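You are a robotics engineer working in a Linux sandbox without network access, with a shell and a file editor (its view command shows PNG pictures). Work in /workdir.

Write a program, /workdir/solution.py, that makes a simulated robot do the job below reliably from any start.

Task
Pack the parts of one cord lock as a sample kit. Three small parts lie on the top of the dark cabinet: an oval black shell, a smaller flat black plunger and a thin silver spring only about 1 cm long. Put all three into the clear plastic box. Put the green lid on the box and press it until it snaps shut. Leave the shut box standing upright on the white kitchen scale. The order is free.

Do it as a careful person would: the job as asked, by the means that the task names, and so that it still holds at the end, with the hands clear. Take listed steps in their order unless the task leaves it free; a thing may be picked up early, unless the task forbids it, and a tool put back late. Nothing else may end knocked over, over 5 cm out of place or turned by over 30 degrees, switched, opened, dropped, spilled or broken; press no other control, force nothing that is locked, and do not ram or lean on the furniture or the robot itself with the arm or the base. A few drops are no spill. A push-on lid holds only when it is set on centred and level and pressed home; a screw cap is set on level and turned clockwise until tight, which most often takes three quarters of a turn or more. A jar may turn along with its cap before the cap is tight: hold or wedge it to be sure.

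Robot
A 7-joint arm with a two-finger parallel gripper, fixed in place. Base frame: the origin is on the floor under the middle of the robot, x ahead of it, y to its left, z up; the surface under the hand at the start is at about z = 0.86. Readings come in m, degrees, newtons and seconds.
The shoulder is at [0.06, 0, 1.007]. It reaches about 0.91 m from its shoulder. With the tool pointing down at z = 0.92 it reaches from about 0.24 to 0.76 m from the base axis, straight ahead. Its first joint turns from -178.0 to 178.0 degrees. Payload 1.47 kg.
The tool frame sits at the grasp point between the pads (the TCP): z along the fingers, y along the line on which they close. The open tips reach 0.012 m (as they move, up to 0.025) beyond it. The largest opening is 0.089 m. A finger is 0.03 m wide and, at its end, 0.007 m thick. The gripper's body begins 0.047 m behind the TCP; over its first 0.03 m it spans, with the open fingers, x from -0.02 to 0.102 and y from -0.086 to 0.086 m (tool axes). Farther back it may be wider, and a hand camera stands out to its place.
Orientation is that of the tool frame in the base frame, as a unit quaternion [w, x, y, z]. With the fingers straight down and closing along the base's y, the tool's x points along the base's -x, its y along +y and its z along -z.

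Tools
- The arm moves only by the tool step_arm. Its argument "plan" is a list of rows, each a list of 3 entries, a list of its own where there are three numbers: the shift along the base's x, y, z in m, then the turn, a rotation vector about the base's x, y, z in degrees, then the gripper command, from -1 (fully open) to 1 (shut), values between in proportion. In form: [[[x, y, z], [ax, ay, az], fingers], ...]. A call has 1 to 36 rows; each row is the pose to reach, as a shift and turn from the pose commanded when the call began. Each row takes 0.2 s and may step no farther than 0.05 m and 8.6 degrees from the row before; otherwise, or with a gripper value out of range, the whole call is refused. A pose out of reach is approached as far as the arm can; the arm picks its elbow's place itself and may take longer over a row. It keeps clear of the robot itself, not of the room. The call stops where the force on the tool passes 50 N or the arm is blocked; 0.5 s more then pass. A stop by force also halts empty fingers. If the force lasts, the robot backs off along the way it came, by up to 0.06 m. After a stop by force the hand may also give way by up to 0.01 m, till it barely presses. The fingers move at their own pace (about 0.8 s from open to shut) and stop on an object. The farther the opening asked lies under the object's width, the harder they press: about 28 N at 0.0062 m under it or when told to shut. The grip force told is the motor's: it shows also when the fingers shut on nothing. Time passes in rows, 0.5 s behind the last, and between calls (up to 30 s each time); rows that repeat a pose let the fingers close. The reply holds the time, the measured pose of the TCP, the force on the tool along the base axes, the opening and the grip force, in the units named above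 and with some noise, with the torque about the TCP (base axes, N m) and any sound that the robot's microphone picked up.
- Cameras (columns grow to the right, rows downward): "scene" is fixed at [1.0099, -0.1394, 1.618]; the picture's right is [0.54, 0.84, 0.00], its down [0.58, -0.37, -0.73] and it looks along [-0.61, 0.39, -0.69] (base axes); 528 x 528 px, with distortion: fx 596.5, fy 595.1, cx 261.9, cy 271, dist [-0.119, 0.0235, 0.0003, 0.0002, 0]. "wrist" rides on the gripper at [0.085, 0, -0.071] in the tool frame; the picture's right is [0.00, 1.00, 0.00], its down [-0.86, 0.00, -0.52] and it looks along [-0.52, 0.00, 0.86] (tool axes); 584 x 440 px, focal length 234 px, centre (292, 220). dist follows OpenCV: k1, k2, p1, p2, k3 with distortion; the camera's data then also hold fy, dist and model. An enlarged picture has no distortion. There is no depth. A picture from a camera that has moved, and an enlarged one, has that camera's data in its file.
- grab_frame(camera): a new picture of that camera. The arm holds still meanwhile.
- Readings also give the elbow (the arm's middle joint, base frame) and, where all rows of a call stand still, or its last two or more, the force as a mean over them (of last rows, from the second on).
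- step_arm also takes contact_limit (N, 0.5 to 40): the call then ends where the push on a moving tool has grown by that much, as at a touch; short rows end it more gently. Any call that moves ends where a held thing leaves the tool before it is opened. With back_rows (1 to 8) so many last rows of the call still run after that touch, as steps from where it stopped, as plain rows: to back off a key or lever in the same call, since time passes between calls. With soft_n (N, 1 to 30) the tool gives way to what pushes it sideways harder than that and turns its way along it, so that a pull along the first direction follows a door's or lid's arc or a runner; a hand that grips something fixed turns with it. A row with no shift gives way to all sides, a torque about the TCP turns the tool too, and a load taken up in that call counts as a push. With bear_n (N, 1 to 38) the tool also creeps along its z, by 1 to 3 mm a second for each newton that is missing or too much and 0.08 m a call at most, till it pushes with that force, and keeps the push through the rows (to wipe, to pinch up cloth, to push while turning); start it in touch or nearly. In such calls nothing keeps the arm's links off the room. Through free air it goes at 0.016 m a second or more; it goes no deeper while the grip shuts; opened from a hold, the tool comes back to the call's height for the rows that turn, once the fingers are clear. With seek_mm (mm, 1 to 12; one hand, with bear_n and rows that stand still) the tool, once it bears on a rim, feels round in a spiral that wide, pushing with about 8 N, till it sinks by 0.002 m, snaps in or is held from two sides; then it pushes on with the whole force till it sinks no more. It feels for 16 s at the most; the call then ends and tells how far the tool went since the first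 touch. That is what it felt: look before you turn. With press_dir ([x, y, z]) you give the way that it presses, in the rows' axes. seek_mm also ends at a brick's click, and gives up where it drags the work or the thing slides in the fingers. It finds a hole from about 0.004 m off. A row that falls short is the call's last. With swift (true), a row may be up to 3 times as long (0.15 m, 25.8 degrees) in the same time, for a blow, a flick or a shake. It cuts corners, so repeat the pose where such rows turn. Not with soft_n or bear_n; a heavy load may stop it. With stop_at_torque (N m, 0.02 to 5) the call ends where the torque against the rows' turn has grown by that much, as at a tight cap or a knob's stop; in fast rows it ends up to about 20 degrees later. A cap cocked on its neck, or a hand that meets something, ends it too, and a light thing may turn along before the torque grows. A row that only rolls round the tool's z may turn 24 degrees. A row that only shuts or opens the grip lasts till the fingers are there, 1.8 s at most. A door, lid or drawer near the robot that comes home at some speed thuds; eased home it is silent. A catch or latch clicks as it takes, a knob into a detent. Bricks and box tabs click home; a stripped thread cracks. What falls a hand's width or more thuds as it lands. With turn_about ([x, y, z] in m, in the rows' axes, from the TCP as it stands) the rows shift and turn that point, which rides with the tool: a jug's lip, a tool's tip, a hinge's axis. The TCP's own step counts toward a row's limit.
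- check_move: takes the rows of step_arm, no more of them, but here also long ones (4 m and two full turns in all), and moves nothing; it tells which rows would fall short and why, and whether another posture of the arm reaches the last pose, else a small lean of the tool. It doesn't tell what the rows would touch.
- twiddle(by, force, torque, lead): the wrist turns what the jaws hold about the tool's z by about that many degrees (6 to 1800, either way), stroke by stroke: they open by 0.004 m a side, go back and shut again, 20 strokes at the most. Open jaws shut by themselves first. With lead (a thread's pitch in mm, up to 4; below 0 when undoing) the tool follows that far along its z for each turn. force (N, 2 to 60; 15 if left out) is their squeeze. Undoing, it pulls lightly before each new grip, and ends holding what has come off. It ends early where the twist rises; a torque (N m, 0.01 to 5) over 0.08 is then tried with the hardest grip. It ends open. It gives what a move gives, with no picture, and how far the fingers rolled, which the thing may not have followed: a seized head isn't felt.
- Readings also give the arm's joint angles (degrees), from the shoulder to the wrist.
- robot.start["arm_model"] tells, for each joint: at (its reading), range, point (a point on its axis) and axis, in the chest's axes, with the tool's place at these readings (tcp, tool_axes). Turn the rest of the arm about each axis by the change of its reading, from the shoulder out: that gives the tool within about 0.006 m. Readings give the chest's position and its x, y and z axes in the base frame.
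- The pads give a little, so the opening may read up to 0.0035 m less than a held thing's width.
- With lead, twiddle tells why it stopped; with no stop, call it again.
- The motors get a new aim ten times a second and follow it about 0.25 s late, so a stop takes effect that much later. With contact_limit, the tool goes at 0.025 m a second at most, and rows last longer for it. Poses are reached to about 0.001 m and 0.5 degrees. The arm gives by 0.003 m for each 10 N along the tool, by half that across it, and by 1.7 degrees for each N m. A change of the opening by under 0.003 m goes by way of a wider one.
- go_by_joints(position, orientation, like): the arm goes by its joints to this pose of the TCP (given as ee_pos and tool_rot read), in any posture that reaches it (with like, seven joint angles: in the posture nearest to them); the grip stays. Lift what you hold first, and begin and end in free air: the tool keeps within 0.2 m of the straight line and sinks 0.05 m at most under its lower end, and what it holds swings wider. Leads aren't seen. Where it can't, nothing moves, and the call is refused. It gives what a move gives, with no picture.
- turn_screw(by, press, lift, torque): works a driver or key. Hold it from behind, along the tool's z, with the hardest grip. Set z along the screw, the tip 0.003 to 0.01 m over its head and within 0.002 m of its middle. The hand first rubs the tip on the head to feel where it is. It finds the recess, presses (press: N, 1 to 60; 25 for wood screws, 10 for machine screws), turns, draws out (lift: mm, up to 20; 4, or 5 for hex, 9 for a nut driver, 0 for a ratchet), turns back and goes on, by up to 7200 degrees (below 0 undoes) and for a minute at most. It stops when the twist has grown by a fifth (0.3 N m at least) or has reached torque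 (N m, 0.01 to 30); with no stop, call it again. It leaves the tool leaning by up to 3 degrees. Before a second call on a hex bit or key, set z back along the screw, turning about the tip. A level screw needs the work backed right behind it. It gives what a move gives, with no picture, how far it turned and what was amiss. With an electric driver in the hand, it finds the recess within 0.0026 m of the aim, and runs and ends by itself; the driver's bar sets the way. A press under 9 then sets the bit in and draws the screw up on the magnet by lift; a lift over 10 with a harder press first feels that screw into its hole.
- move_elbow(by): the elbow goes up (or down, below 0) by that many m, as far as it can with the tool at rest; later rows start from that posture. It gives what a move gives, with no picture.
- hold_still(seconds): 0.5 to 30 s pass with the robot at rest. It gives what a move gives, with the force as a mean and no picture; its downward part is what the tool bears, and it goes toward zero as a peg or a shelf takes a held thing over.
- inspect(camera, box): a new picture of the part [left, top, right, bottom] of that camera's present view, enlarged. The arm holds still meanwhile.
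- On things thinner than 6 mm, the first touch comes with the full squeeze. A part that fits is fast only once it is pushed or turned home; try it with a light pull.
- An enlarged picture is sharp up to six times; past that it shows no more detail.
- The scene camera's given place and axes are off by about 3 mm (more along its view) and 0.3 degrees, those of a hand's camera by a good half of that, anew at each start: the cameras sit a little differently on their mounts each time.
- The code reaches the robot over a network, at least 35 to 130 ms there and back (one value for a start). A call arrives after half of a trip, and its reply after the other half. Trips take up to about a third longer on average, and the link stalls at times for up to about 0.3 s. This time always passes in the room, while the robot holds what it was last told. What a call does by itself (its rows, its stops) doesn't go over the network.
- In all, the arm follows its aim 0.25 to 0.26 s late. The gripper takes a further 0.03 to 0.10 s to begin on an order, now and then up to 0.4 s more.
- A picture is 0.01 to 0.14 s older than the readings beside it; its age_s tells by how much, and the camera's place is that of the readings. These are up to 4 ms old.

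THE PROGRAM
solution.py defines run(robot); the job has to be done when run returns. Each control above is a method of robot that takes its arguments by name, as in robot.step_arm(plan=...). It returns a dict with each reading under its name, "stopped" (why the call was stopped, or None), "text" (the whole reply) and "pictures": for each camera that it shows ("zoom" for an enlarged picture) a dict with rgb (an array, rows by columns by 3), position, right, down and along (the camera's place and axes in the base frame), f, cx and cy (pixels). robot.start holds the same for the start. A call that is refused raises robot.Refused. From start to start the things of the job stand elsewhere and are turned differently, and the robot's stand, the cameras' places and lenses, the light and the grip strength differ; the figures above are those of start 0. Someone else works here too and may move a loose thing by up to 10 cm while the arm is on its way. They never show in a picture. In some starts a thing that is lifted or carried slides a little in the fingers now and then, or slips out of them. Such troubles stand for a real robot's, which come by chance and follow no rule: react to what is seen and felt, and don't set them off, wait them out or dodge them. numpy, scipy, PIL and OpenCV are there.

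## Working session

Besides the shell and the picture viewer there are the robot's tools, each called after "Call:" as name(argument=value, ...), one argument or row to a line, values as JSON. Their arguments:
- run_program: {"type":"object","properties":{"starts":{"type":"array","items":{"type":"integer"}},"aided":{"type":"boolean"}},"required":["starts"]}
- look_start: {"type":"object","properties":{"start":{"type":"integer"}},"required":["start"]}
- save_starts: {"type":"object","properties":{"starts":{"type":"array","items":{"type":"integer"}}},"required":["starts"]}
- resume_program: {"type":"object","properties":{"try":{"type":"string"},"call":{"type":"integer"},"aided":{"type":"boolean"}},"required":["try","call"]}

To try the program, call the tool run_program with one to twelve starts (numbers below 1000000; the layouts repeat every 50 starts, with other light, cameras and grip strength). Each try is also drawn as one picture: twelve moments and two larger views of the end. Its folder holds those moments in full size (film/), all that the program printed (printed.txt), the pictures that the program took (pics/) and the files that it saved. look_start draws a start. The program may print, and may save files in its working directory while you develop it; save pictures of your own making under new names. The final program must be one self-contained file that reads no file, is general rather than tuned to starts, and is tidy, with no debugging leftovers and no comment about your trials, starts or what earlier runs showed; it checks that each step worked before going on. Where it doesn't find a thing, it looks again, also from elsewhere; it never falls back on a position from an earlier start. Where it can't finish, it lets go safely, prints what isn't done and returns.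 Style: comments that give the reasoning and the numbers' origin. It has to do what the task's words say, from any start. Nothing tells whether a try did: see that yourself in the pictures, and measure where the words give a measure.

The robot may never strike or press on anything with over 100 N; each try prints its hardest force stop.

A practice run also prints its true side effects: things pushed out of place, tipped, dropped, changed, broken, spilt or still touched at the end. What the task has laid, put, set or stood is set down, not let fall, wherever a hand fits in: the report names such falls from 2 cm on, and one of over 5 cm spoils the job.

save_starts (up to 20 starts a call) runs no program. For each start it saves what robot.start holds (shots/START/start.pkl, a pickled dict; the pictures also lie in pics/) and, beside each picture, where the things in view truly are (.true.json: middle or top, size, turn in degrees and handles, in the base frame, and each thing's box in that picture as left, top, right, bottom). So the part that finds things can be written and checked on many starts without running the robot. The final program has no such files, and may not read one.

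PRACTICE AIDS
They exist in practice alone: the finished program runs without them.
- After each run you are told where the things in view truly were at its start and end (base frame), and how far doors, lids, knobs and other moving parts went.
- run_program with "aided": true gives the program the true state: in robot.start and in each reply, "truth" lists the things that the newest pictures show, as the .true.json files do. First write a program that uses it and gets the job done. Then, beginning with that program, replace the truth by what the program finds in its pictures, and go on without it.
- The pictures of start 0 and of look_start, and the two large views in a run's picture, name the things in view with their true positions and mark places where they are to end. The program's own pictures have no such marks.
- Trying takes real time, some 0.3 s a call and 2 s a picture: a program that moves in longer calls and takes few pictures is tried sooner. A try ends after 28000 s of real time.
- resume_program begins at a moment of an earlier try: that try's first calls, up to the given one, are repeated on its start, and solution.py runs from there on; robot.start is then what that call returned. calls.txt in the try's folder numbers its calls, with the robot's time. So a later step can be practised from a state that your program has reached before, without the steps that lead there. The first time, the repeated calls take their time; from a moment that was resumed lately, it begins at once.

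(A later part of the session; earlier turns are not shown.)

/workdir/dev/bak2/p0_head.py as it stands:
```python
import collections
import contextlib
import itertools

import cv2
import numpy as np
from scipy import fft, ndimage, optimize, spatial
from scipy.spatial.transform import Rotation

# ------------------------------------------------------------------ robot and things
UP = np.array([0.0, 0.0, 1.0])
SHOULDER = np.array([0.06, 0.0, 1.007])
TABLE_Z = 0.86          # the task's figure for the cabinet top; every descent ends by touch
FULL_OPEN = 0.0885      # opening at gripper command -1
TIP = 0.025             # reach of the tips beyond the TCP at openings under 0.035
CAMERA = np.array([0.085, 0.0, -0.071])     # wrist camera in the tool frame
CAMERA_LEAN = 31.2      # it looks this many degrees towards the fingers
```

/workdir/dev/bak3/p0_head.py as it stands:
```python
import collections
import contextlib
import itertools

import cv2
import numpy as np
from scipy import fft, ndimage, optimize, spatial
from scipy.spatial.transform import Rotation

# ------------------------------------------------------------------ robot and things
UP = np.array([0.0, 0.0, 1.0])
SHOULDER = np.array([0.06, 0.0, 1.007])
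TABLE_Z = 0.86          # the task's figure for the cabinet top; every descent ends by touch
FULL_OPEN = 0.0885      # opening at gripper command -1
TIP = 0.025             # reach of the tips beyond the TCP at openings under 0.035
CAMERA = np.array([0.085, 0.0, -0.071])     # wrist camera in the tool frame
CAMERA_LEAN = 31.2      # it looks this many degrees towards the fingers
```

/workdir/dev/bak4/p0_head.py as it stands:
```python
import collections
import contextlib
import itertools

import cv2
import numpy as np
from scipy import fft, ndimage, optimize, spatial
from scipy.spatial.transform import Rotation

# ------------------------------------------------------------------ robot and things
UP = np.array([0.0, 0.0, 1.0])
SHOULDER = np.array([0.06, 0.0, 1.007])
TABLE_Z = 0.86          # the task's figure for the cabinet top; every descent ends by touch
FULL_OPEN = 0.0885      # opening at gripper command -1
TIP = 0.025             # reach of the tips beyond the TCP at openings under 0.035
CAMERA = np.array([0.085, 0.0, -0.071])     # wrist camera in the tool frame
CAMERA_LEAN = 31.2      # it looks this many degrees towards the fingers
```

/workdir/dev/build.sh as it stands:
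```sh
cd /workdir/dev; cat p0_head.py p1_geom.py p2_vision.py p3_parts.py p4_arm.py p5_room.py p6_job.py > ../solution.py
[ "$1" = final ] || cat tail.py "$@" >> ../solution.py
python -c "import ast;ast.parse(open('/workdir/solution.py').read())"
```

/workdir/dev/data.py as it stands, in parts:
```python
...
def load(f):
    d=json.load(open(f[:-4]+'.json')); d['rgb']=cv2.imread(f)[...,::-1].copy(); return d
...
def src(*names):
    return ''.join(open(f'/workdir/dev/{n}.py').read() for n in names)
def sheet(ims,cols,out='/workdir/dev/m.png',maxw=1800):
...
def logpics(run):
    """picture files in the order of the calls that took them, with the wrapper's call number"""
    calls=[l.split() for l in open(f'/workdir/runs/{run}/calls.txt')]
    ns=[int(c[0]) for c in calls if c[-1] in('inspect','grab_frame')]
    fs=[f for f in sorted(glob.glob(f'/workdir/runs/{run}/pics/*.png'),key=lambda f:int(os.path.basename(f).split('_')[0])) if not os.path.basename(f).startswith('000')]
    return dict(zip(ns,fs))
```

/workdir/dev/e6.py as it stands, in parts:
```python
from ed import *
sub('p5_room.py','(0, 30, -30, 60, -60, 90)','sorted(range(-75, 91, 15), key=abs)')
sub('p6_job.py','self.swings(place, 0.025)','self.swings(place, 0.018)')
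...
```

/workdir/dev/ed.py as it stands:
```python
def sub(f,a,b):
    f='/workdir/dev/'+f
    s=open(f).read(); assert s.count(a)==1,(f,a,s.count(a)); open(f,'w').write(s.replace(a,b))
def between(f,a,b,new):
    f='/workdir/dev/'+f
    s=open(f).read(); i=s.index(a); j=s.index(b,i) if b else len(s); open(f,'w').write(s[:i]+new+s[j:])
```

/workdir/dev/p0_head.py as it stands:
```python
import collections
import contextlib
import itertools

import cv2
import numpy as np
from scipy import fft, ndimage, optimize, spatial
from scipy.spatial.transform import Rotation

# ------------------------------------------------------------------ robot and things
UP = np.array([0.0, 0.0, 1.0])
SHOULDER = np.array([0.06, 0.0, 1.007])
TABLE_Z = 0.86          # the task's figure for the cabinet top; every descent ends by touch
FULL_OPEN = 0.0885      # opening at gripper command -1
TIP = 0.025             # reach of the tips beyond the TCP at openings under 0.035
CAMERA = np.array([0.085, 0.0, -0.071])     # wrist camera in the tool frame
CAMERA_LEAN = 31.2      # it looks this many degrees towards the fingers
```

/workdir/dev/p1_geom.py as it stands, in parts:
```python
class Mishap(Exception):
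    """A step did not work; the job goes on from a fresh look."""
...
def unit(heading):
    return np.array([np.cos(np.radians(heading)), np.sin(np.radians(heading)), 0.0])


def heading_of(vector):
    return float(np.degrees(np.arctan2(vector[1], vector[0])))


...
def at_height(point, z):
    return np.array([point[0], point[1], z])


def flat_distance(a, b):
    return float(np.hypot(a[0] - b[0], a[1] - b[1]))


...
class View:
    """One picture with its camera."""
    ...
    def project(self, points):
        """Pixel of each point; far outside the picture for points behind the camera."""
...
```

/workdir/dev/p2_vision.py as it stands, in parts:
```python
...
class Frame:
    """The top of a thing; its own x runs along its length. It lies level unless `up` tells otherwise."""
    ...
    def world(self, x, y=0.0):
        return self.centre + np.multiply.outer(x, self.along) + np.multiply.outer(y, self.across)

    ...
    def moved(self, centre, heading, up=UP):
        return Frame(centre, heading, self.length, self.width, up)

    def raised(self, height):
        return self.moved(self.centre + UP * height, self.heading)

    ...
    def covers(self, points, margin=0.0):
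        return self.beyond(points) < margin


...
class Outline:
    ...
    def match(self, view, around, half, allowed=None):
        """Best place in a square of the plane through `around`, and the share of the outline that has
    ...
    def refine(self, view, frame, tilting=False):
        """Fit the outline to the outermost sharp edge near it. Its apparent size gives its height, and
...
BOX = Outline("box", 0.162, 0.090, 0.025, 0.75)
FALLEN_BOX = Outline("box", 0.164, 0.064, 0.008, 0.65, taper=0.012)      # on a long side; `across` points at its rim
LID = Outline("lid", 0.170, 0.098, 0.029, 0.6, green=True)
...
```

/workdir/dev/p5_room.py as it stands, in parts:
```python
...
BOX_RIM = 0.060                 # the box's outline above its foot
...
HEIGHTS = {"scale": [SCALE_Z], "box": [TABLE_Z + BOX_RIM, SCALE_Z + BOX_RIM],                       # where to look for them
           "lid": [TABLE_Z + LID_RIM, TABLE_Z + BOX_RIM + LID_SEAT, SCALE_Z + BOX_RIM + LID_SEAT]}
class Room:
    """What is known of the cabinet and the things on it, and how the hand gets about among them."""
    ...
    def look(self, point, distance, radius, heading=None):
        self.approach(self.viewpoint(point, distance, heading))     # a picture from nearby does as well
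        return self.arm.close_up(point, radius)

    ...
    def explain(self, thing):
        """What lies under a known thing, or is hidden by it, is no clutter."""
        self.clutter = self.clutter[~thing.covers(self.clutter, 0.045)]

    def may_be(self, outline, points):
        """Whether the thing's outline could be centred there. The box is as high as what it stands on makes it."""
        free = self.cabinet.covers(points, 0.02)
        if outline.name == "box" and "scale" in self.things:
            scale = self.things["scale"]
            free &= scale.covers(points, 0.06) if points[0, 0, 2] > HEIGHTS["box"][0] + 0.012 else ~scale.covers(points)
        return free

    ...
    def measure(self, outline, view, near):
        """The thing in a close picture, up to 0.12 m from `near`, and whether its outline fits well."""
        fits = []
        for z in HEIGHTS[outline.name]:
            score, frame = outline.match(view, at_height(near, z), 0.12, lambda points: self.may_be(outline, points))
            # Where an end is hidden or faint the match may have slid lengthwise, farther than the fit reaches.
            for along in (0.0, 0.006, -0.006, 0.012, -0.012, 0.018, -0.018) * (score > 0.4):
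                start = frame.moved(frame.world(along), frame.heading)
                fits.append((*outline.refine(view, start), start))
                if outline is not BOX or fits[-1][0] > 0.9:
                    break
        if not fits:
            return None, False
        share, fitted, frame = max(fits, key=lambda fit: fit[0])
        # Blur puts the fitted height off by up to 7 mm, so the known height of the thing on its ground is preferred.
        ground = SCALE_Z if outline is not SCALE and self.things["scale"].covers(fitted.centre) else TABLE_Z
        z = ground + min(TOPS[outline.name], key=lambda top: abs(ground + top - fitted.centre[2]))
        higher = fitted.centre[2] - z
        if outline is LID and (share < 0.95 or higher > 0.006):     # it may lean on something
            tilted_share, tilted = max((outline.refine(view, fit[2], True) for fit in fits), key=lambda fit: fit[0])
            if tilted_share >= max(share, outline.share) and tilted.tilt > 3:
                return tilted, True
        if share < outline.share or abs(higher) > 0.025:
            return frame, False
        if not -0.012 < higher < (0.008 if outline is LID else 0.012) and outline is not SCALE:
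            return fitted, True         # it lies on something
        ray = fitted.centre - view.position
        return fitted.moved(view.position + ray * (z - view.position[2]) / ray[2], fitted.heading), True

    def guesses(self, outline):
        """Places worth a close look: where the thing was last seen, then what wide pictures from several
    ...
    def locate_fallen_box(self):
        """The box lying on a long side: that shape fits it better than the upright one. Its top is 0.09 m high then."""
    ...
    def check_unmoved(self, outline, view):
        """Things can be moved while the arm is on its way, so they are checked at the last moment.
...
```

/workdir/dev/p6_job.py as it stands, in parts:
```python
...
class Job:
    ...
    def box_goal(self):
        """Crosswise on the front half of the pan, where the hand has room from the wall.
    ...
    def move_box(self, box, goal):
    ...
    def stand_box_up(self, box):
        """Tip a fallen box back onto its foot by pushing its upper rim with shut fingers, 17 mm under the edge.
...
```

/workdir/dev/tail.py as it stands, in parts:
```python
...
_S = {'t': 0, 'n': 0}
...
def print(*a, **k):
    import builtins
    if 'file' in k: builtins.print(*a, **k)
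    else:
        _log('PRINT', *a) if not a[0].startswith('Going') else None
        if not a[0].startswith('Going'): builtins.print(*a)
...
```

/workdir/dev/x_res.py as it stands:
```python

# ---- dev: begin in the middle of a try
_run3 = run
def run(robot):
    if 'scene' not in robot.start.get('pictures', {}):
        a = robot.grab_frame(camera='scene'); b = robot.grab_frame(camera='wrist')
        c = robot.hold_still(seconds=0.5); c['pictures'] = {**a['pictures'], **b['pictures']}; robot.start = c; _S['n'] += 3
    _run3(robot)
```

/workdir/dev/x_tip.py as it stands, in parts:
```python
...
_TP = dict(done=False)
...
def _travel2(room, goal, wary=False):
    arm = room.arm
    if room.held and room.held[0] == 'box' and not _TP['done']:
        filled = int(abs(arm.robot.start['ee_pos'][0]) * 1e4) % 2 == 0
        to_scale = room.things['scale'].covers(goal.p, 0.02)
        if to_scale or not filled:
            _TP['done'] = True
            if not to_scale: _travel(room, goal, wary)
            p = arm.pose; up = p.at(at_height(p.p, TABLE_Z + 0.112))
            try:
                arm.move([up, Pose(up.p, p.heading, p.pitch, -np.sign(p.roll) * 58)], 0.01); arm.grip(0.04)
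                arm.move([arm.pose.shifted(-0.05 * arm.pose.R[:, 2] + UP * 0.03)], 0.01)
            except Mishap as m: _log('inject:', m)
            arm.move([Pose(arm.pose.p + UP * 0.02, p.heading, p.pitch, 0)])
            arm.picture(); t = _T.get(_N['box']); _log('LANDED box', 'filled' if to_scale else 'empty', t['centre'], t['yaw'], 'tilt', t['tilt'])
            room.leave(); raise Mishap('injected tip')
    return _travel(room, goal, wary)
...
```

Call:
run_program(
  starts=[329,333,334,331,320,318,302,307],
  aided=true,
)

```text
start 329: the program ran to its end; ended at 331 s after 142 calls; force stops 0; side effects: none; picture: runs/086_start329/film.png
truly, at the start (base frame, m): cord lock shell middle [0.431, 0.142, 0.863], turned -86.0 degrees; spare lidded box middle [0.641, 0.152, 0.89], turned -51.0 degrees; cord lock plunger middle [0.351, 0.262, 0.862], turned 100.0 degrees; kitchen scale pan top [0.479, 0.522, 0.878], turned -45.0 degrees; lid middle [0.48, 0.085, 0.878], turned 45.0 degrees
truly, at the end (base frame, m): spare lidded box middle [0.461, 0.511, 0.908], turned -45.0 degrees; lid middle [0.462, 0.511, 0.939], turned 135.0 degrees; kitchen scale tare button middle [0.444, 0.41, 0.879], slid to -0.0 (shut 0.0, open 0.002); kitchen scale middle [0.466, 0.51, 0.869], turned -45.0 degrees; left cabinet drawer middle [0.289, 0.393, 0.735], slid to 0.0 (shut 0.0, open 0.32)
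truly, parts that move: kitchen scale tare button slides from 0 (shut) to 2 (open) mm: -0 at the start, -0 to -0 on the way, -0 at the end; left cabinet drawer slides from 0 (shut) to 320 (open) mm: 0 at the start, 0 to 0 on the way, 0 at the end; middle cabinet drawer slides from 0 (shut) to 320 (open) mm: 0 at the start, 0 to 0 on the way, 0 at the end; right cabinet drawer slides from 0 (shut) to 320 (open) mm: 0 at the start, 0 to 0 on the way, 0 at the end
Done: the three parts are in the shut box, which stands on the scale.

start 333: the program ran to its end; ended at 350 s after 158 calls; force stops 0; side effects: none; picture: runs/086_start333/film.png
truly, at the start (base frame, m): cord lock shell middle [0.487, 0.21, 0.863], turned 76.0 degrees; spare lidded box middle [0.482, 0.558, 0.89], turned 114.0 degrees; cord lock plunger middle [0.391, 0.316, 0.862], turned -107.0 degrees; kitchen scale pan top [0.29, 0.558, 0.878], turned 0.0 degrees; lid middle [0.6, 0.25, 0.878], turned 90.0 degrees; kitchen scale tare button middle [0.345, 0.454, 0.879], slid to -0.0 (shut 0.0, open 0.002); left cabinet drawer middle [0.376, 0.333, 0.735], slid to 0.0 (shut 0.0, open 0.32)
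truly, at the end (base frame, m): lid middle [0.294, 0.541, 0.939], turned 1.0 degrees; kitchen scale tare button middle [0.345, 0.454, 0.879], slid to -0.0 (shut 0.0, open 0.002); kitchen scale middle [0.29, 0.54, 0.869], turned 0.0 degrees
truly, parts that move: kitchen scale tare button slides from 0 (shut) to 2 (open) mm: -0 at the start, -0 to -0 on the way, -0 at the end; left cabinet drawer slides from 0 (shut) to 320 (open) mm: 0 at the start, 0 to 0 on the way, 0 at the end; middle cabinet drawer slides from 0 (shut) to 320 (open) mm: 0 at the start, 0 to 0 on the way, 0 at the end
Done: the three parts are in the shut box, which stands on the scale.

start 334: the program ran to its end; ended at 324 s after 144 calls; force stops 0; side effects: none; picture: runs/086_start334/film.png
truly, at the start (base frame, m): cord lock shell middle [0.523, 0.481, 0.863], turned 45.0 degrees; spare lidded box middle [0.601, 0.586, 0.89], turned 88.0 degrees; cord lock plunger middle [0.291, 0.326, 0.862], turned -41.0 degrees; kitchen scale pan top [0.397, 0.558, 0.878], turned 0.0 degrees; kitchen scale tare button middle [0.452, 0.454, 0.879], slid to -0.0 (shut 0.0, open 0.002); kitchen scale middle [0.397, 0.54, 0.869], turned 0.0 degrees; lid middle [0.707, 0.25, 0.878], turned 90.0 degrees; left cabinet drawer middle [0.376, 0.333, 0.735], slid to 0.0 (shut 0.0, open 0.32)
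truly, at the end (base frame, m): cord lock shell middle [0.438, 0.525, 0.885], turned -159.0 degrees; spare lidded box middle [0.402, 0.543, 0.908], turned -180.0 degrees; lid middle [0.402, 0.544, 0.939], turned -180.0 degrees; kitchen scale tare button middle [0.452, 0.454, 0.879], slid to -0.0 (shut 0.0, open 0.002); kitchen scale middle [0.397, 0.54, 0.869], turned 0.0 degrees; left cabinet drawer middle [0.376, 0.333, 0.735], slid to 0.0 (shut 0.0, open 0.32)
truly, parts that move: kitchen scale tare button slides from 0 (shut) to 2 (open) mm: -0 at the start, -0 to -0 on the way, -0 at the end; left cabinet drawer slides from 0 (shut) to 320 (open) mm: 0 at the start, 0 to 0 on the way, 0 at the end; middle cabinet drawer slides from 0 (shut) to 320 (open) mm: 0 at the start, 0 to 0 on the way, 0 at the end; right cabinet drawer slides from 0 (shut) to 320 (open) mm: 0 at the start, 0 to 0 on the way, 0 at the end
Done: the three parts are in the shut box, which stands on the scale.

start 331: the program ran to its end; ended at 341 s after 149 calls; force stops 0; side effects: none; picture: runs/086_start331/film.png
truly, at the start (base frame, m): cord lock shell middle [0.308, 0.234, 0.863], turned 43.0 degrees; spare lidded box middle [0.658, 0.223, 0.89], turned 77.0 degrees; cord lock plunger middle [0.225, 0.489, 0.862], turned 82.0 degrees; kitchen scale pan top [0.469, 0.532, 0.878], turned -45.0 degrees; lid middle [0.47, 0.095, 0.878], turned 45.0 degrees; kitchen scale tare button middle [0.434, 0.42, 0.879], slid to -0.0 (shut 0.0, open 0.002)
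truly, at the end (base frame, m): spare lidded box middle [0.452, 0.518, 0.908], turned -47.0 degrees; lid middle [0.452, 0.518, 0.937], turned 133.0 degrees; kitchen scale tare button middle [0.434, 0.42, 0.879], slid to -0.0 (shut 0.0, open 0.002); kitchen scale middle [0.456, 0.52, 0.869], turned -45.0 degrees; left cabinet drawer middle [0.289, 0.393, 0.735], slid to 0.0 (shut 0.0, open 0.32)
truly, parts that move: kitchen scale tare button slides from 0 (shut) to 2 (open) mm: -0 at the start, -0 to -0 on the way, -0 at the end; left cabinet drawer slides from 0 (shut) to 320 (open) mm: 0 at the start, 0 to 0 on the way, 0 at the end; middle cabinet drawer slides from 0 (shut) to 320 (open) mm: 0 at the start, 0 to 0 on the way, 0 at the end; right cabinet drawer slides from 0 (shut) to 320 (open) mm: 0 at the start, 0 to 0 on the way, 0 at the end
Done: the three parts are in the shut box, which stands on the scale.

start 320: the program ran to its end; ended at 331 s after 148 calls; force stops 0; side effects: none; picture: runs/086_start320/film.png
truly, at the start (base frame, m): cord lock shell middle [0.409, 0.385, 0.863], turned 73.0 degrees; spare lidded box middle [0.564, 0.428, 0.89], turned 108.0 degrees; cord lock plunger middle [0.275, 0.203, 0.862], turned -152.0 degrees; kitchen scale pan top [0.32, 0.54, 0.878], turned 0.0 degrees
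truly, at the end (base frame, m): lid middle [0.321, 0.521, 0.937], turned 0.0 degrees; kitchen scale tare button middle [0.375, 0.436, 0.879], slid to -0.0 (shut 0.0, open 0.002); kitchen scale middle [0.32, 0.522, 0.869], turned 0.0 degrees
truly, parts that move: kitchen scale tare button slides from 0 (shut) to 2 (open) mm: -0 at the start, -0 to -0 on the way, -0 at the end; left cabinet drawer slides from 0 (shut) to 320 (open) mm: 0 at the start, 0 to 0 on the way, 0 at the end; middle cabinet drawer slides from 0 (shut) to 320 (open) mm: 0 at the start, 0 to 0 on the way, 0 at the end
Done: the three parts are in the shut box, which stands on the scale.

start 318: the program ran to its end; ended at 744 s after 350 calls; force stops 0; side effects: none; picture: runs/086_start318/film.png
truly, at the start (base frame, m): cord lock shell middle [0.491, 0.344, 0.863], turned -95.0 degrees; spare lidded box middle [0.496, 0.652, 0.89], turned 130.0 degrees; cord lock plunger middle [0.43, 0.334, 0.862], turned -28.0 degrees; kitchen scale pan top [0.27, 0.645, 0.878], turned 0.0 degrees; kitchen scale tare button middle [0.325, 0.541, 0.879], slid to -0.0 (shut 0.0, open 0.002); kitchen scale middle [0.27, 0.627, 0.869], turned 0.0 degrees
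truly, at the end (base frame, m): spare lidded box middle [0.265, 0.621, 0.908], turned -179.0 degrees; lid middle [0.265, 0.621, 0.937], turned 0.0 degrees; kitchen scale tare button middle [0.325, 0.541, 0.879], slid to -0.0 (shut 0.0, open 0.002); kitchen scale middle [0.27, 0.627, 0.869], turned 0.0 degrees
truly, parts that move: kitchen scale tare button slides from 0 (shut) to 2 (open) mm: -0 at the start, -0 to -0 on the way, -0 at the end; left cabinet drawer slides from 0 (shut) to 320 (open) mm: 0 at the start, 0 to 0 on the way, 0 at the end; middle cabinet drawer slides from 0 (shut) to 320 (open) mm: 0 at the start, 0 to 0 on the way, 0 at the end; right cabinet drawer slides from 0 (shut) to 320 (open) mm: 0 at the start, 0 to 0 on the way, 0 at the end
Done: the three parts are in the shut box, which stands on the scale.

start 302: the program ran to its end; ended at 875 s after 518 calls; force stops 0; side effects: none; picture: runs/086_start302/film.png
truly, at the start (base frame, m): cord lock shell middle [0.509, -0.535, 0.863], turned -139.0 degrees; spare lidded box middle [0.505, -0.7, 0.89], turned 53.0 degrees; cord lock plunger middle [0.328, -0.303, 0.862], turned -61.0 degrees; kitchen scale pan top [0.608, -0.346, 0.878], turned -90.0 degrees; kitchen scale tare button middle [0.504, -0.401, 0.879], slid to -0.0 (shut 0.0, open 0.002)
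truly, at the end (base frame, m): cord lock shell middle [0.356, -0.557, 0.871], turned -15.0 degrees; spare lidded box middle [0.397, -0.576, 0.903], turned -8.0 degrees; cord lock plunger middle [0.424, -0.568, 0.87], turned -98.0 degrees; kitchen scale pan top [0.608, -0.346, 0.878], turned -90.0 degrees; kitchen scale tare button middle [0.504, -0.401, 0.879], slid to -0.0 (shut 0.0, open 0.002); kitchen scale middle [0.59, -0.346, 0.869], turned -90.0 degrees; left cabinet drawer middle [0.382, -0.326, 0.735], slid to 0.0 (shut 0.0, open 0.32)
truly, parts that move: kitchen scale tare button slides from 0 (shut) to 2 (open) mm: -0 at the start, -0 to -0 on the way, -0 at the end; left cabinet drawer slides from 0 (shut) to 320 (open) mm: 0 at the start, 0 to 0 on the way, 0 at the end; middle cabinet drawer slides from 0 (shut) to 320 (open) mm: 0 at the start, 0 to 0 on the way, 0 at the end; right cabinet drawer slides from 0 (shut) to 320 (open) mm: 0 at the start, 0 to 0 on the way, 0 at the end
Not done: the spring was not seen in the box; the shell was not seen in the box; the plunger was not seen in the box; the lid is not shut; the box is not on the scale.

start 307: the program ran to its end; ended at 350 s after 149 calls; force stops 0; side effects: none; picture: runs/086_start307/film.png
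truly, at the start (base frame, m): cord lock shell middle [0.346, 0.122, 0.863], turned -53.0 degrees; spare lidded box middle [0.695, -0.122, 0.89], turned 72.0 degrees; cord lock plunger middle [0.438, 0.073, 0.862], turned -126.0 degrees; kitchen scale pan top [0.658, 0.207, 0.878], turned -90.0 degrees; kitchen scale tare button middle [0.554, 0.152, 0.879], slid to -0.0 (shut 0.0, open 0.002); kitchen scale middle [0.64, 0.207, 0.869], turned -90.0 degrees
truly, at the end (base frame, m): spare lidded box middle [0.638, 0.205, 0.908], turned -91.0 degrees; lid middle [0.639, 0.206, 0.939], turned 89.0 degrees; kitchen scale tare button middle [0.554, 0.152, 0.879], slid to -0.0 (shut 0.0, open 0.002); kitchen scale middle [0.64, 0.207, 0.869], turned -90.0 degrees; left cabinet drawer middle [0.432, 0.224, 0.735], slid to 0.0 (shut 0.0, open 0.32)
truly, parts that move: kitchen scale tare button slides from 0 (shut) to 2 (open) mm: -0 at the start, -0 to -0 on the way, -0 at the end; left cabinet drawer slides from 0 (shut) to 320 (open) mm: 0 at the start, 0 to 0 on the way, 0 at the end; right cabinet drawer slides from 0 (shut) to 320 (open) mm: 0 at the start, 0 to 0 on the way, 0 at the end
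Done: the three parts are in the shut box, which stands on the scale.
```

```bash
cd /workdir; for d in runs/086_*; do echo "== $d"; grep "LANDED\|FALLEN\|MISHAP\|inject\|END" $d/log.txt | grep -v "hold the load\|injected tip" | cut -c1-150 | head -14; done
```

```text
== runs/086_start302
[ 31  60.0] MISHAP the box has been moved
[110 249.0] LANDED box filled [0.397, -0.576, 0.903] -8.0 tilt 25
[142 298.2] MISHAP the box was not found
[170 339.5] MISHAP the box was not found
[198 384.4] MISHAP the box was not found
[224 424.6] MISHAP the box was not found
[256 477.1] MISHAP the box was not found
[280 514.7] MISHAP the box was not found
[318 573.8] MISHAP the box was not found
[346 614.6] MISHAP the box was not found
[376 661.0] MISHAP the box was not found
[402 699.9] MISHAP the box was not found
[432 746.5] MISHAP the box was not found
[460 787.9] MISHAP the box was not found
== runs/086_start307
[ 90 219.0] MISHAP the arm stopped in row 14: the held thing left the tool
[ 90 219.0] inject: the arm stopped in row 14: the held thing left the tool
[ 92 222.0] LANDED box filled [0.693, -0.078, 0.89] -90.0 tilt 0
[104 244.0] MISHAP the arm stopped in row 7: the held thing left the tool
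[149 349.3] END iii real 445
== runs/086_start318
[ 89 211.8] LANDED box filled [0.521, 0.547, 0.89] 150.0 tilt 0
[188 420.0] MISHAP the arm stopped in row 17: the held thing left the tool
[257 550.9] MISHAP the arm stopped in row 18: the held thing left the tool
[350 743.4] END iii real 913
== runs/086_start320
[ 34  66.2] LANDED box empty [0.582, 0.404, 0.89] 179.0 tilt 0
[113 259.1] MISHAP the arm stopped in row 10: the held thing left the tool
[148 331.1] END iii real 431
== runs/086_start329
[ 34  67.0] LANDED box empty [0.62, 0.177, 0.89] -40.0 tilt 0
[142 330.9] END iii real 430
== runs/086_start331
[ 40  78.5] LANDED box empty [0.6, 0.212, 0.89] 143.0 tilt 0
[149 341.1] END iii real 455
== runs/086_start333
[ 25  46.8] MISHAP the box has been moved
[ 47  87.1] LANDED box empty [0.497, 0.493, 0.89] 88.0 tilt 0
[158 349.4] END iii real 461
== runs/086_start334
[ 99 218.2] LANDED box filled [0.597, 0.456, 0.89] 139.0 tilt 0
[144 323.4] END iii real 413
```

View /workdir/runs/086_start302/film.png

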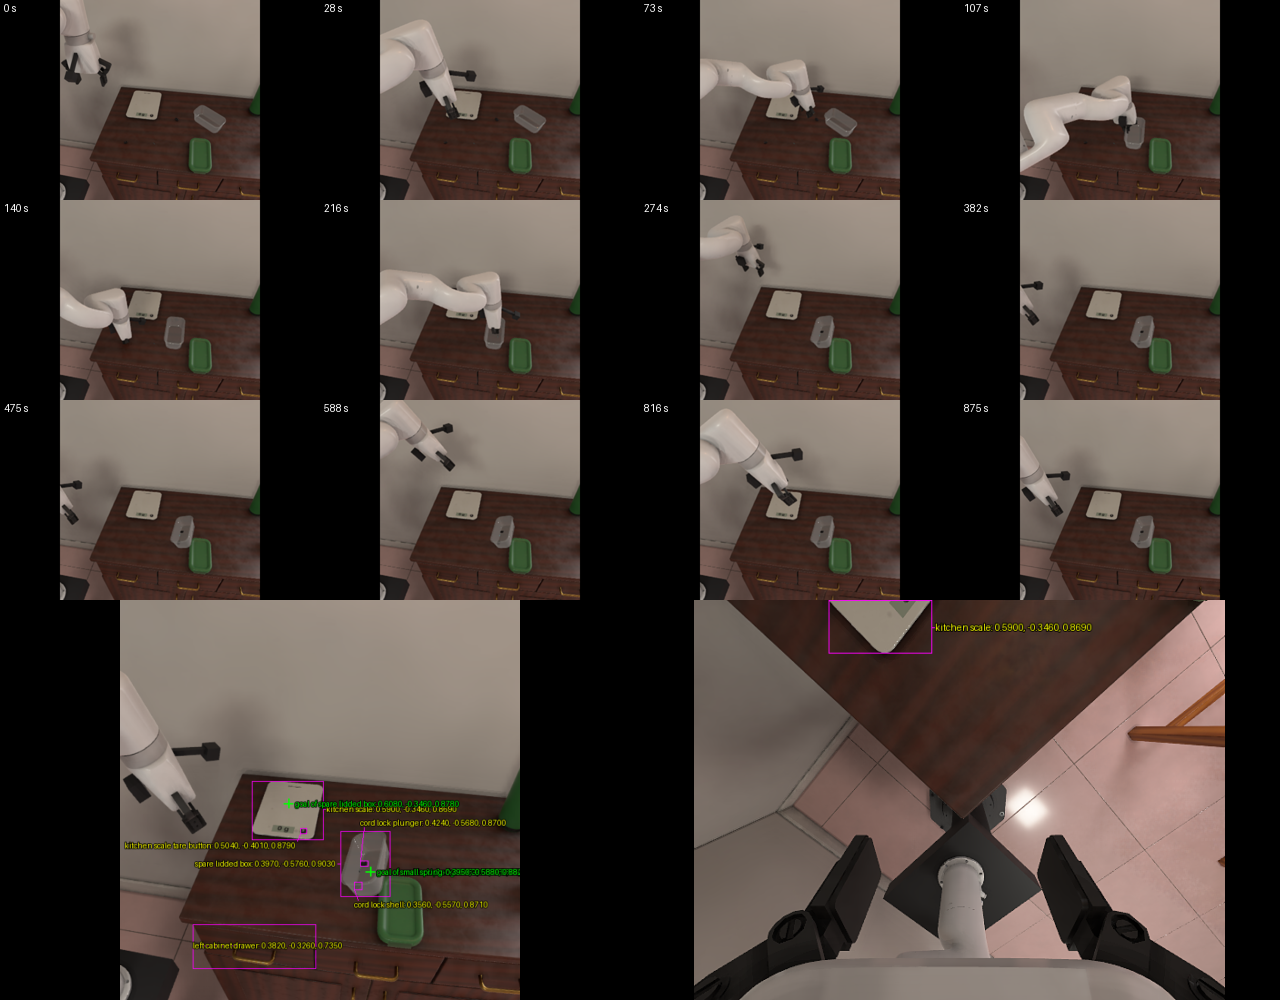

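```bash
cd /workdir/dev; python - <<'E'
from ed import *
sub('p5_room.py','''        if outline is LID and (share < 0.95 or higher > 0.006):     # it may lean on something
''','''        if outline is BOX and share < BOX.share or outline is LID and (share < 0.95 or higher > 0.006):     # it may lean
''')
E
cat > t_lean.py <<'E'
import sys,re,time; sys.path.insert(0,'/workdir/dev')
from data import *
exec(src('p0_head','p1_geom','p2_vision','p3_parts','p4_arm','p5_room'))
def go(run,T,S,lo,hi,gain=1):
    room=Room(None); room.cabinet=Frame([0,0,0],0,9,9); room.things={'scale':S}; L=logpics(run); out=[]; ims=[]
    for n,f in L.items():
        if not lo<n<hi or 'zoom' not in f: continue
        v=View(load(f)); v.rgb=np.clip(v.rgb*gain,0,255); ray=v.axes[2]*v.f+v.axes[0]*(292-v.cx)+v.axes[1]*(220-v.cy); near=v.position+ray*(0.92-v.position[2])/ray[2]
        t=time.time(); fr,good=room.measure(BOX,v,near)
        if good: out.append(f'{n}:e{flat_distance(fr.centre,T)*1000:.0f} z{fr.centre[2]:.3f} t{fr.tilt:.0f} s{BOX.refine(v,fr)[0]:.2f}')
        elif flat_distance(near,T)<0.08: out.append(f'{n}:X')
        if flat_distance(near,T)<0.08 and len(ims)<3:
            im=np.clip(v.rgb*1.4,0,255).copy()
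            if fr is not None:
                for u,w in zip(*v.project(fr.world(BOX.points.real,BOX.points.imag))): cv2.circle(im,(int(u),int(w)),1,(0,255,0) if good else (255,0,0),-1)
            ims.append(im)
    print(run,out,round(time.time()-t,1),flush=True); return ims
ims=go('086_start302',np.array([0.397,-0.576,0]),Frame([0.59,-0.346,0.878],0,.22,.17),110,260)
ims+=go('082_start238',np.array([0.572,0.606,0]),Frame([0.351,0.54,0.878],90,.22,.17),32,140)
sheet(ims,3)
E
python t_lean.py
```

```text
086_start302 ['114:e7 z0.920 t0 s0.69', '116:X', '122:X', '138:e461 z0.897 t0 s0.72', '144:e7 z0.920 t0 s0.71', '146:X', '150:X', '158:e482 z0.920 t0 s0.68', '166:e489 z0.906 t8 s0.76', '174:e11 z0.929 t23 s1.00', '176:X', '182:X', '200:e10 z0.929 t23 s1.00', '202:X', '206:X', '230:e11 z0.930 t23 s1.00', '232:X', '238:X', '258:e11 z0.930 t23 s1.00'] 0.7
082_start238 ['34:e11 z0.932 t29 s0.74', '36:X', '44:X', '60:e487 z0.919 t3 s0.79', '68:e6 z0.895 t43 s0.69', '70:X', '78:X', '94:e487 z0.920 t0 s0.86', '104:X', '112:X', '128:e488 z0.920 t0 s0.67'] 0.4
```

View /workdir/dev/m.png

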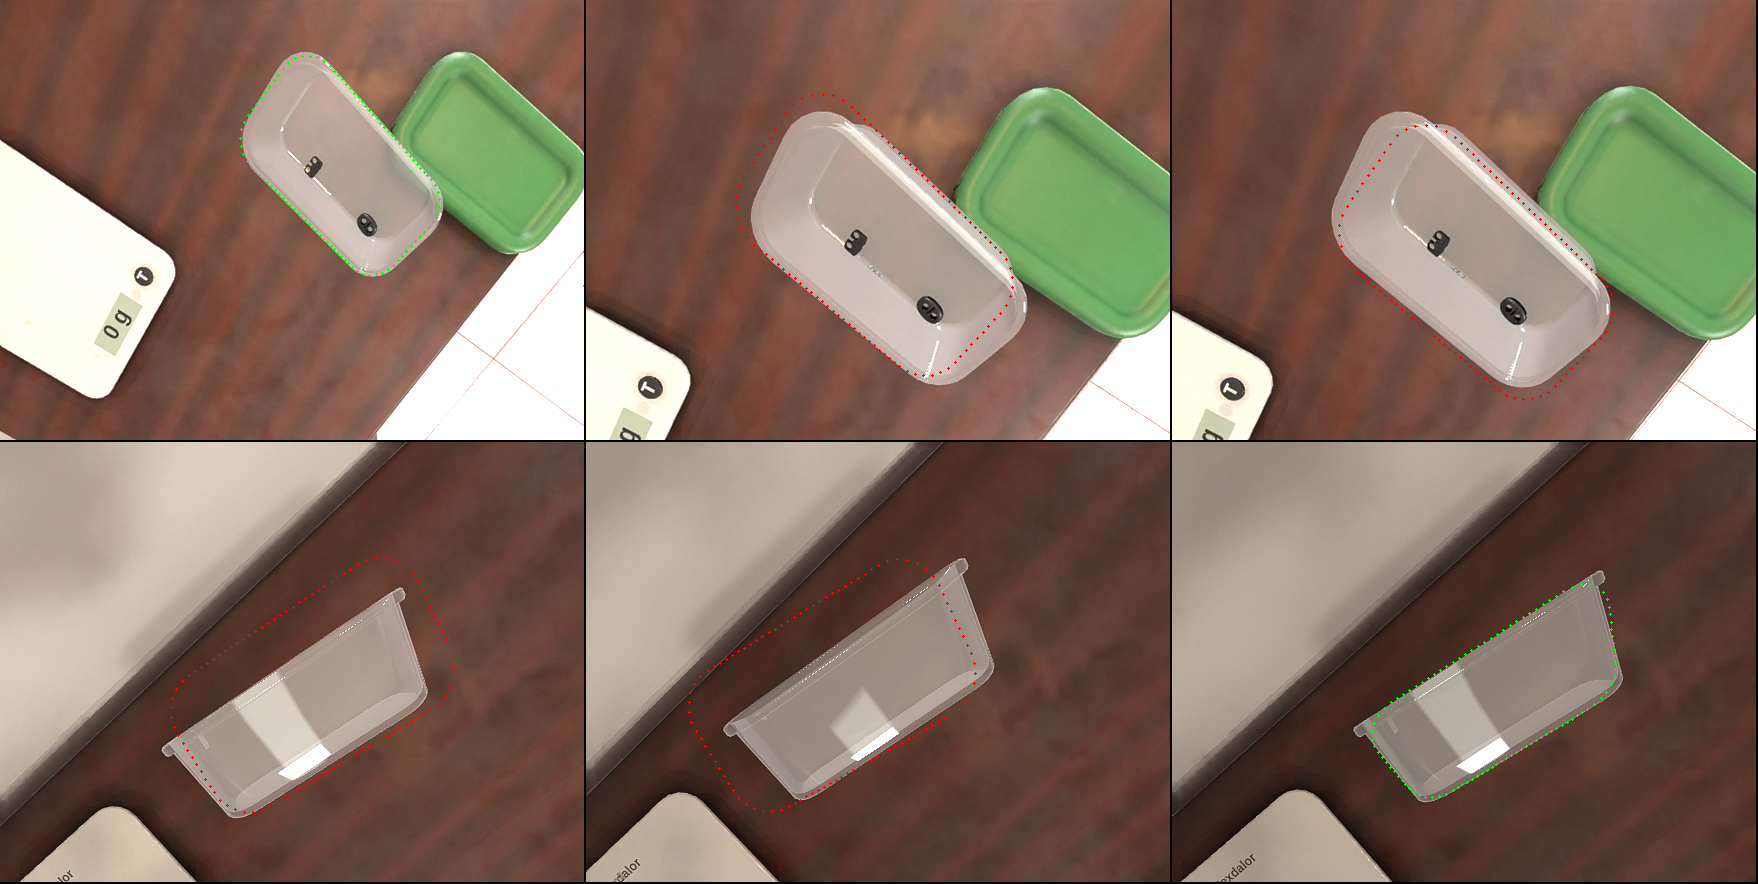

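```bash
cd /workdir/dev; python - <<'E'
from ed import *
sub('p5_room.py','''        if outline is BOX and share < BOX.share or outline is LID and (share < 0.95 or higher > 0.006):     # it may lean
''','''        if outline is LID and (share < 0.95 or higher > 0.006):     # it may lean on something
''')
sub('p5_room.py','''        if share < outline.share or abs(higher) > 0.025:
''','''        if outline is BOX and share < BOX.share:        # so may the box; from above, the way it leans is hard to tell
            leans = [frame.moved(frame.centre, frame.heading, 0.94 * UP + 0.34 * unit(way)) for way in range(0, 360, 45)]
            tilted_share, tilted = max((BOX.refine(view, lean, True) for lean in leans), key=lambda fit: fit[0])
            if tilted_share > 0.85 and 3 < tilted.tilt < 35 and 0 < tilted.centre[2] - TABLE_Z - BOX_RIM < 0.03:
                return tilted, True
        if share < outline.share or abs(higher) > 0.025:
''')
E
sed -i "s/room.cabinet=Frame(\[0,0,0\],0,9,9)/room.cabinet=C/; s/def go(run,T,S,/def go(run,T,C,S,/; s/-0.576,0\]),/-0.576,0]),Frame([0.48,-0.665,.86],-90,.92,.52),/; s/0.606,0\]),/0.606,0]),Frame([0.67,0.43,.86],0,.92,.52),/" t_lean.py; grep -m2 cabinet ../runs/086_start302/log.txt; python t_lean.py
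```

```text
[  3   6.0] cabinet (0.4800,-0.6250,0.8600) h269.5 920.0x520.0
[  7  12.7] cabinet (0.4800,-0.6200,0.8600) h269.5 920.0x520.0
086_start302 ['114:e7 z0.920 t0 s0.69', '116:X', '122:X', '144:e7 z0.920 t0 s0.71', '146:X', '150:X', '174:e11 z0.929 t23 s1.00', '176:X', '182:X', '200:e10 z0.929 t23 s1.00', '202:X', '206:X', '230:e10 z0.930 t23 s1.00', '232:X', '238:X', '258:e11 z0.929 t23 s1.00'] 0.6
082_start238 ['36:X', '44:X', '68:X', '70:X', '78:X', '104:X', '112:X'] 0.5
```

```bash
cd /workdir/dev; cat > t_lean2.py <<'E'
import sys,re,time; sys.path.insert(0,'/workdir/dev')
from data import *
exec(src('p0_head','p1_geom','p2_vision','p3_parts','p4_arm','p5_room'))
for run,T,ns in (('086_start302',[0.397,-0.576,0.92],(114,116,122,146,150,174,176)),('082_start238',[0.572,0.606,0.92],(34,36,44,66,68,70))):
    L=logpics(run)
    for n in ns:
        v=View(load(L[n])); s,frame=BOX.match(v,np.array(T),0.1)
        r=[BOX.refine(v,frame.moved(frame.centre,frame.heading,0.94*UP+0.34*unit(w)),True) for w in range(0,360,45)]
        r.sort(key=lambda f:-f[0])
        print(n,round(s,2),(v.position-T).round(2),[f'{a:.2f} t{f.tilt:.0f}@{heading_of(f.up):.0f} z{f.centre[2]:.3f}' for a,f in r[:3]])
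E
python t_lean2.py
```

```text
114 0.85 [-0.    0.08  0.39] ['1.00 t23@80 z0.929', '1.00 t23@82 z0.930', '1.00 t23@82 z0.930']
116 0.79 [0.01 0.01 0.27] ['0.63 t16@44 z0.930', '0.61 t18@30 z0.934', '0.61 t18@32 z0.933']
122 0.79 [0.   0.   0.27] ['0.63 t16@39 z0.931', '0.62 t17@36 z0.932', '0.62 t17@38 z0.932']
146 0.81 [0.01 0.01 0.3 ] ['0.62 t18@29 z0.934', '0.62 t18@29 z0.934', '0.62 t18@29 z0.934']
150 0.81 [0.   0.01 0.3 ] ['0.66 t13@76 z0.931', '0.62 t17@34 z0.934', '0.61 t18@31 z0.934']
174 0.84 [-0.    0.08  0.39] ['1.00 t23@81 z0.929', '1.00 t23@81 z0.929', '1.00 t23@82 z0.929']
176 0.8 [-0.    0.01  0.27] ['0.68 t14@81 z0.930', '0.66 t14@80 z0.929', '0.65 t17@46 z0.932']
34 0.57 [ 0.01 -0.1   0.31] ['0.77 t29@-144 z0.932', '0.76 t29@-144 z0.932', '0.74 t29@-146 z0.932']
36 0.46 [-0.02 -0.01  0.27] ['0.63 t13@-162 z0.973', '0.60 t27@-123 z0.980', '0.54 t40@-21 z0.981']
44 0.47 [-0.02 -0.03  0.27] ['0.63 t38@-26 z0.965', '0.55 t38@-25 z0.968', '0.50 t52@-117 z0.988']
66 0.58 [ 0.01 -0.1   0.3 ] ['0.77 t27@-148 z0.931', '0.73 t27@-149 z0.932', '0.71 t29@-144 z0.931']
68 0.49 [-0.04 -0.01  0.27] ['0.76 t43@-98 z0.896', '0.75 t43@-99 z0.895', '0.74 t43@-98 z0.896']
70 0.48 [-0.02 -0.03  0.27] ['0.58 t17@148 z0.975', '0.58 t37@-26 z0.965', '0.54 t42@84 z0.946']
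```

```bash
cd /workdir/dev; python - <<'E'
from ed import *
between('p5_room.py','        if outline is BOX and share < BOX.share:','        if share < outline.share or abs(higher)','')
between('p5_room.py','    def locate_fallen_box(self):','    def check_unmoved(','''    def locate_upset_box(self):
        """A box that has slipped may lean on something, or lie on a long side with its top 0.09 m high. Its rim
        fits no level outline closely then, so the rough match must do. Returns it, and whether it lies."""
        for place in self.guesses(FALLEN_BOX):
            for _ in range(3):
                view, last = self.look(place, 0.3, 0.13), place
                score, frame, lies = max(
                    ((*outline.match(view, at_height(last, z), 0.12, lambda points: self.may_be(outline, points)),
                      outline is FALLEN_BOX) for outline in (BOX, FALLEN_BOX) for z in HEIGHTS["box"]), key=lambda fit: fit[0])
                place = frame.centre
                if score < 0.45 or flat_distance(place, last) < 0.02:
                    break
            if score > FALLEN_BOX.share:
                self.things["box"] = frame.raised(lies * (BOX.width - BOX_RIM))
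                self.explain(frame)
                return self.things["box"], lies
        raise Mishap("the box was not found")

''')
between('p6_job.py','        except Mishap:      # a box that slips','        if room.pan.covers(box.centre, 0.03)','''        except Mishap:
            box, lies = room.locate_upset_box()
            if lies:
                self.stand_box_up(box)
            else:
                self.move_box(box, self.box_goal())     # the pinch turns it level
            return False
''')
E
cat > x_stop.py <<'E'

# ---- dev: end once the box is found upright, or after four failures
def _stop(*a, **k): raise Mishap('stop')
Job.fill_on_cabinet = Job.contents = _stop
_step = Job.step
def _step2(j):
    try: return _step(j)
    except Mishap as m:
        _S['bad'] = _S.get('bad', 0) + 1
        if str(m) == 'stop' or _S['bad'] >= 4: return True
        raise
Job.step = _step2
E
bash build.sh x_res.py x_stop.py; sed -n 108,114p ../runs/086_start302/calls.txt
```

```text
108 246.4 s step_arm
109 249.0 s step_arm
110 249.1 s grab_frame
111 250.5 s step_arm
112 251.7 s step_arm
113 254.7 s step_arm
114 254.8 s inspect
```

Call:
resume_program(
  try="086_start302",
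  call=112,
  aided=true,
)

```text
start 302: the program ran to its end; ended at 349 s after 51 calls; force stops 0; side effects: none; picture: runs/087_start302/film.png
truly, at the start (base frame, m): cord lock shell middle [0.509, -0.535, 0.863], turned -139.0 degrees; spare lidded box middle [0.505, -0.7, 0.89], turned 53.0 degrees; cord lock plunger middle [0.328, -0.303, 0.862], turned -61.0 degrees; kitchen scale pan top [0.608, -0.346, 0.878], turned -90.0 degrees; kitchen scale tare button middle [0.504, -0.401, 0.879], slid to -0.0 (shut 0.0, open 0.002)
truly, at the end (base frame, m): cord lock shell middle [0.61, -0.306, 0.885], turned -98.0 degrees; spare lidded box middle [0.585, -0.349, 0.908], turned -91.0 degrees; cord lock plunger middle [0.61, -0.376, 0.884], turned 179.0 degrees; small spring middle [0.617, -0.354, 0.883], turned -164.0 degrees; kitchen scale pan top [0.608, -0.346, 0.878], turned -90.0 degrees; kitchen scale tare button middle [0.504, -0.401, 0.879], slid to -0.0 (shut 0.0, open 0.002); kitchen scale middle [0.59, -0.346, 0.869], turned -90.0 degrees; left cabinet drawer middle [0.382, -0.326, 0.735], slid to 0.0 (shut 0.0, open 0.32)
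truly, parts that move: kitchen scale tare button slides from 0 (shut) to 2 (open) mm: -0 at the start, -0 to -0 on the way, -0 at the end; left cabinet drawer slides from 0 (shut) to 320 (open) mm: 0 at the start, 0 to 0 on the way, 0 at the end; middle cabinet drawer slides from 0 (shut) to 320 (open) mm: 0 at the start, 0 to 0 on the way, 0 at the end; right cabinet drawer slides from 0 (shut) to 320 (open) mm: 0 at the start, 0 to 0 on the way, 0 at the end
Not done: the spring was not seen in the box; the shell was not seen in the box; the plunger was not seen in the box; the lid is not shut.
```

```bash
cd /workdir; grep -v "refine box\|match \|TRUTH" runs/087_start302/log.txt | cut -c1-170 | head -20
```

```text
[  5 257.2] cabinet (0.4800,-0.6250,0.8600) h269.5 920.0x520.0
[  9 263.6] cabinet (0.4800,-0.6200,0.8600) h269.5 920.0x520.0
[  9 263.6] clutter 0.92 191 [(40, -10), (40, -5), (45, -10), (45, -5)]
[ 11 267.0]   refine scale 0.83 (0.5873,-0.3489,0.8850) h0.1 220.0x170.0  err along -2.7 across -2.9 yaw 0.1 tilt 0 z [0.86, 0.878]
[ 37 308.9] MISHAP the box was not found
[ 39 312.7] MOVE_BOX 
[ 41 316.9]   CHECK box
[ 43 321.4]   grip 0.0000 -> 0.0071
[ 47 342.4]   feel 5.5 xy err 1.1 at (0.6280,-0.3496,0.9462) h-90.0 p5.2 r6.0 w 0.0071
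[ 48 343.8]   grip 0.0300 -> 0.0307
[ 51 348.8]   CHECK scale
[ 51 348.8]   refine scale 0.78 (0.5875,-0.3486,0.8831) h0.2 220.0x170.0  err along -2.5 across -2.6 yaw 0.2 tilt 0 z [0.86, 0.878]
[ 51 348.8] MISHAP stop
[ 51 348.8] PRINT Not done: the spring was not seen in the box; the shell was not seen in the box; the plunger was not seen in the box; the lid is not shut.
[ 51 348.8] END iii real 141
```

```bash
cd /workdir/dev; sed -i 's/TABLE_Z + 0.112/TABLE_Z + 0.116/; s/-np.sign(p.roll) \* 58)\], 0.01); arm.grip(0.04)/-np.sign(p.roll) * 76), Pose(up.p - UP * 0.018, p.heading, p.pitch, -np.sign(p.roll) * 76)], 0.01); arm.grip(0.025)/; s/-0.05 \* arm.pose.R\[:, 2\] + UP \* 0.03)\], 0.01)/-0.04 * arm.pose.R[:, 2]), arm.pose.shifted(-0.04 * arm.pose.R[:, 2] + UP * 0.06)], 0.01)/' x_tip.py; sed -i 's/            room.leave(); raise Mishap/            _TP["empty"] = not to_scale; room.leave(); raise Mishap/' x_tip.py; cat >> x_tip.py <<'E'
_step = Job.step; _fill = Job.fill_on_cabinet
def _fill2(j, box):
    if _TP.get('empty'): raise Mishap('stop')
    return _fill(j, box)
def _step2(j):
    try: return _step(j)
    except Mishap as m:
        _S['bad'] = _S.get('bad', 0) + ('box' in str(m) and 'moved' not in str(m))
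        if str(m) == 'stop' or _S['bad'] >= 3: return True
        raise
Job.step = _step2; Job.fill_on_cabinet = _fill2
E
bash build.sh x_tip.py; sed -n 12,20p x_tip.py | cut -c1-220
```

```text
            if not to_scale: _travel(room, goal, wary)
            p = arm.pose; up = p.at(at_height(p.p, TABLE_Z + 0.116))
            try:
                arm.move([up, Pose(up.p, p.heading, p.pitch, -np.sign(p.roll) * 76), Pose(up.p - UP * 0.018, p.heading, p.pitch, -np.sign(p.roll) * 76)], 0.01); arm.grip(0.025)
                arm.move([arm.pose.shifted(-0.04 * arm.pose.R[:, 2]), arm.pose.shifted(-0.04 * arm.pose.R[:, 2] + UP * 0.06)], 0.01)
            except Mishap as m: _log('inject:', m)
            arm.move([Pose(arm.pose.p + UP * 0.02, p.heading, p.pitch, 0)])
            arm.picture(); t = _T.get(_N['box']); _log('LANDED box', 'filled' if to_scale else 'empty', t['centre'], t['yaw'], 'tilt', t['tilt'])
            _TP["empty"] = not to_scale; room.leave(); raise Mishap('injected tip')
```

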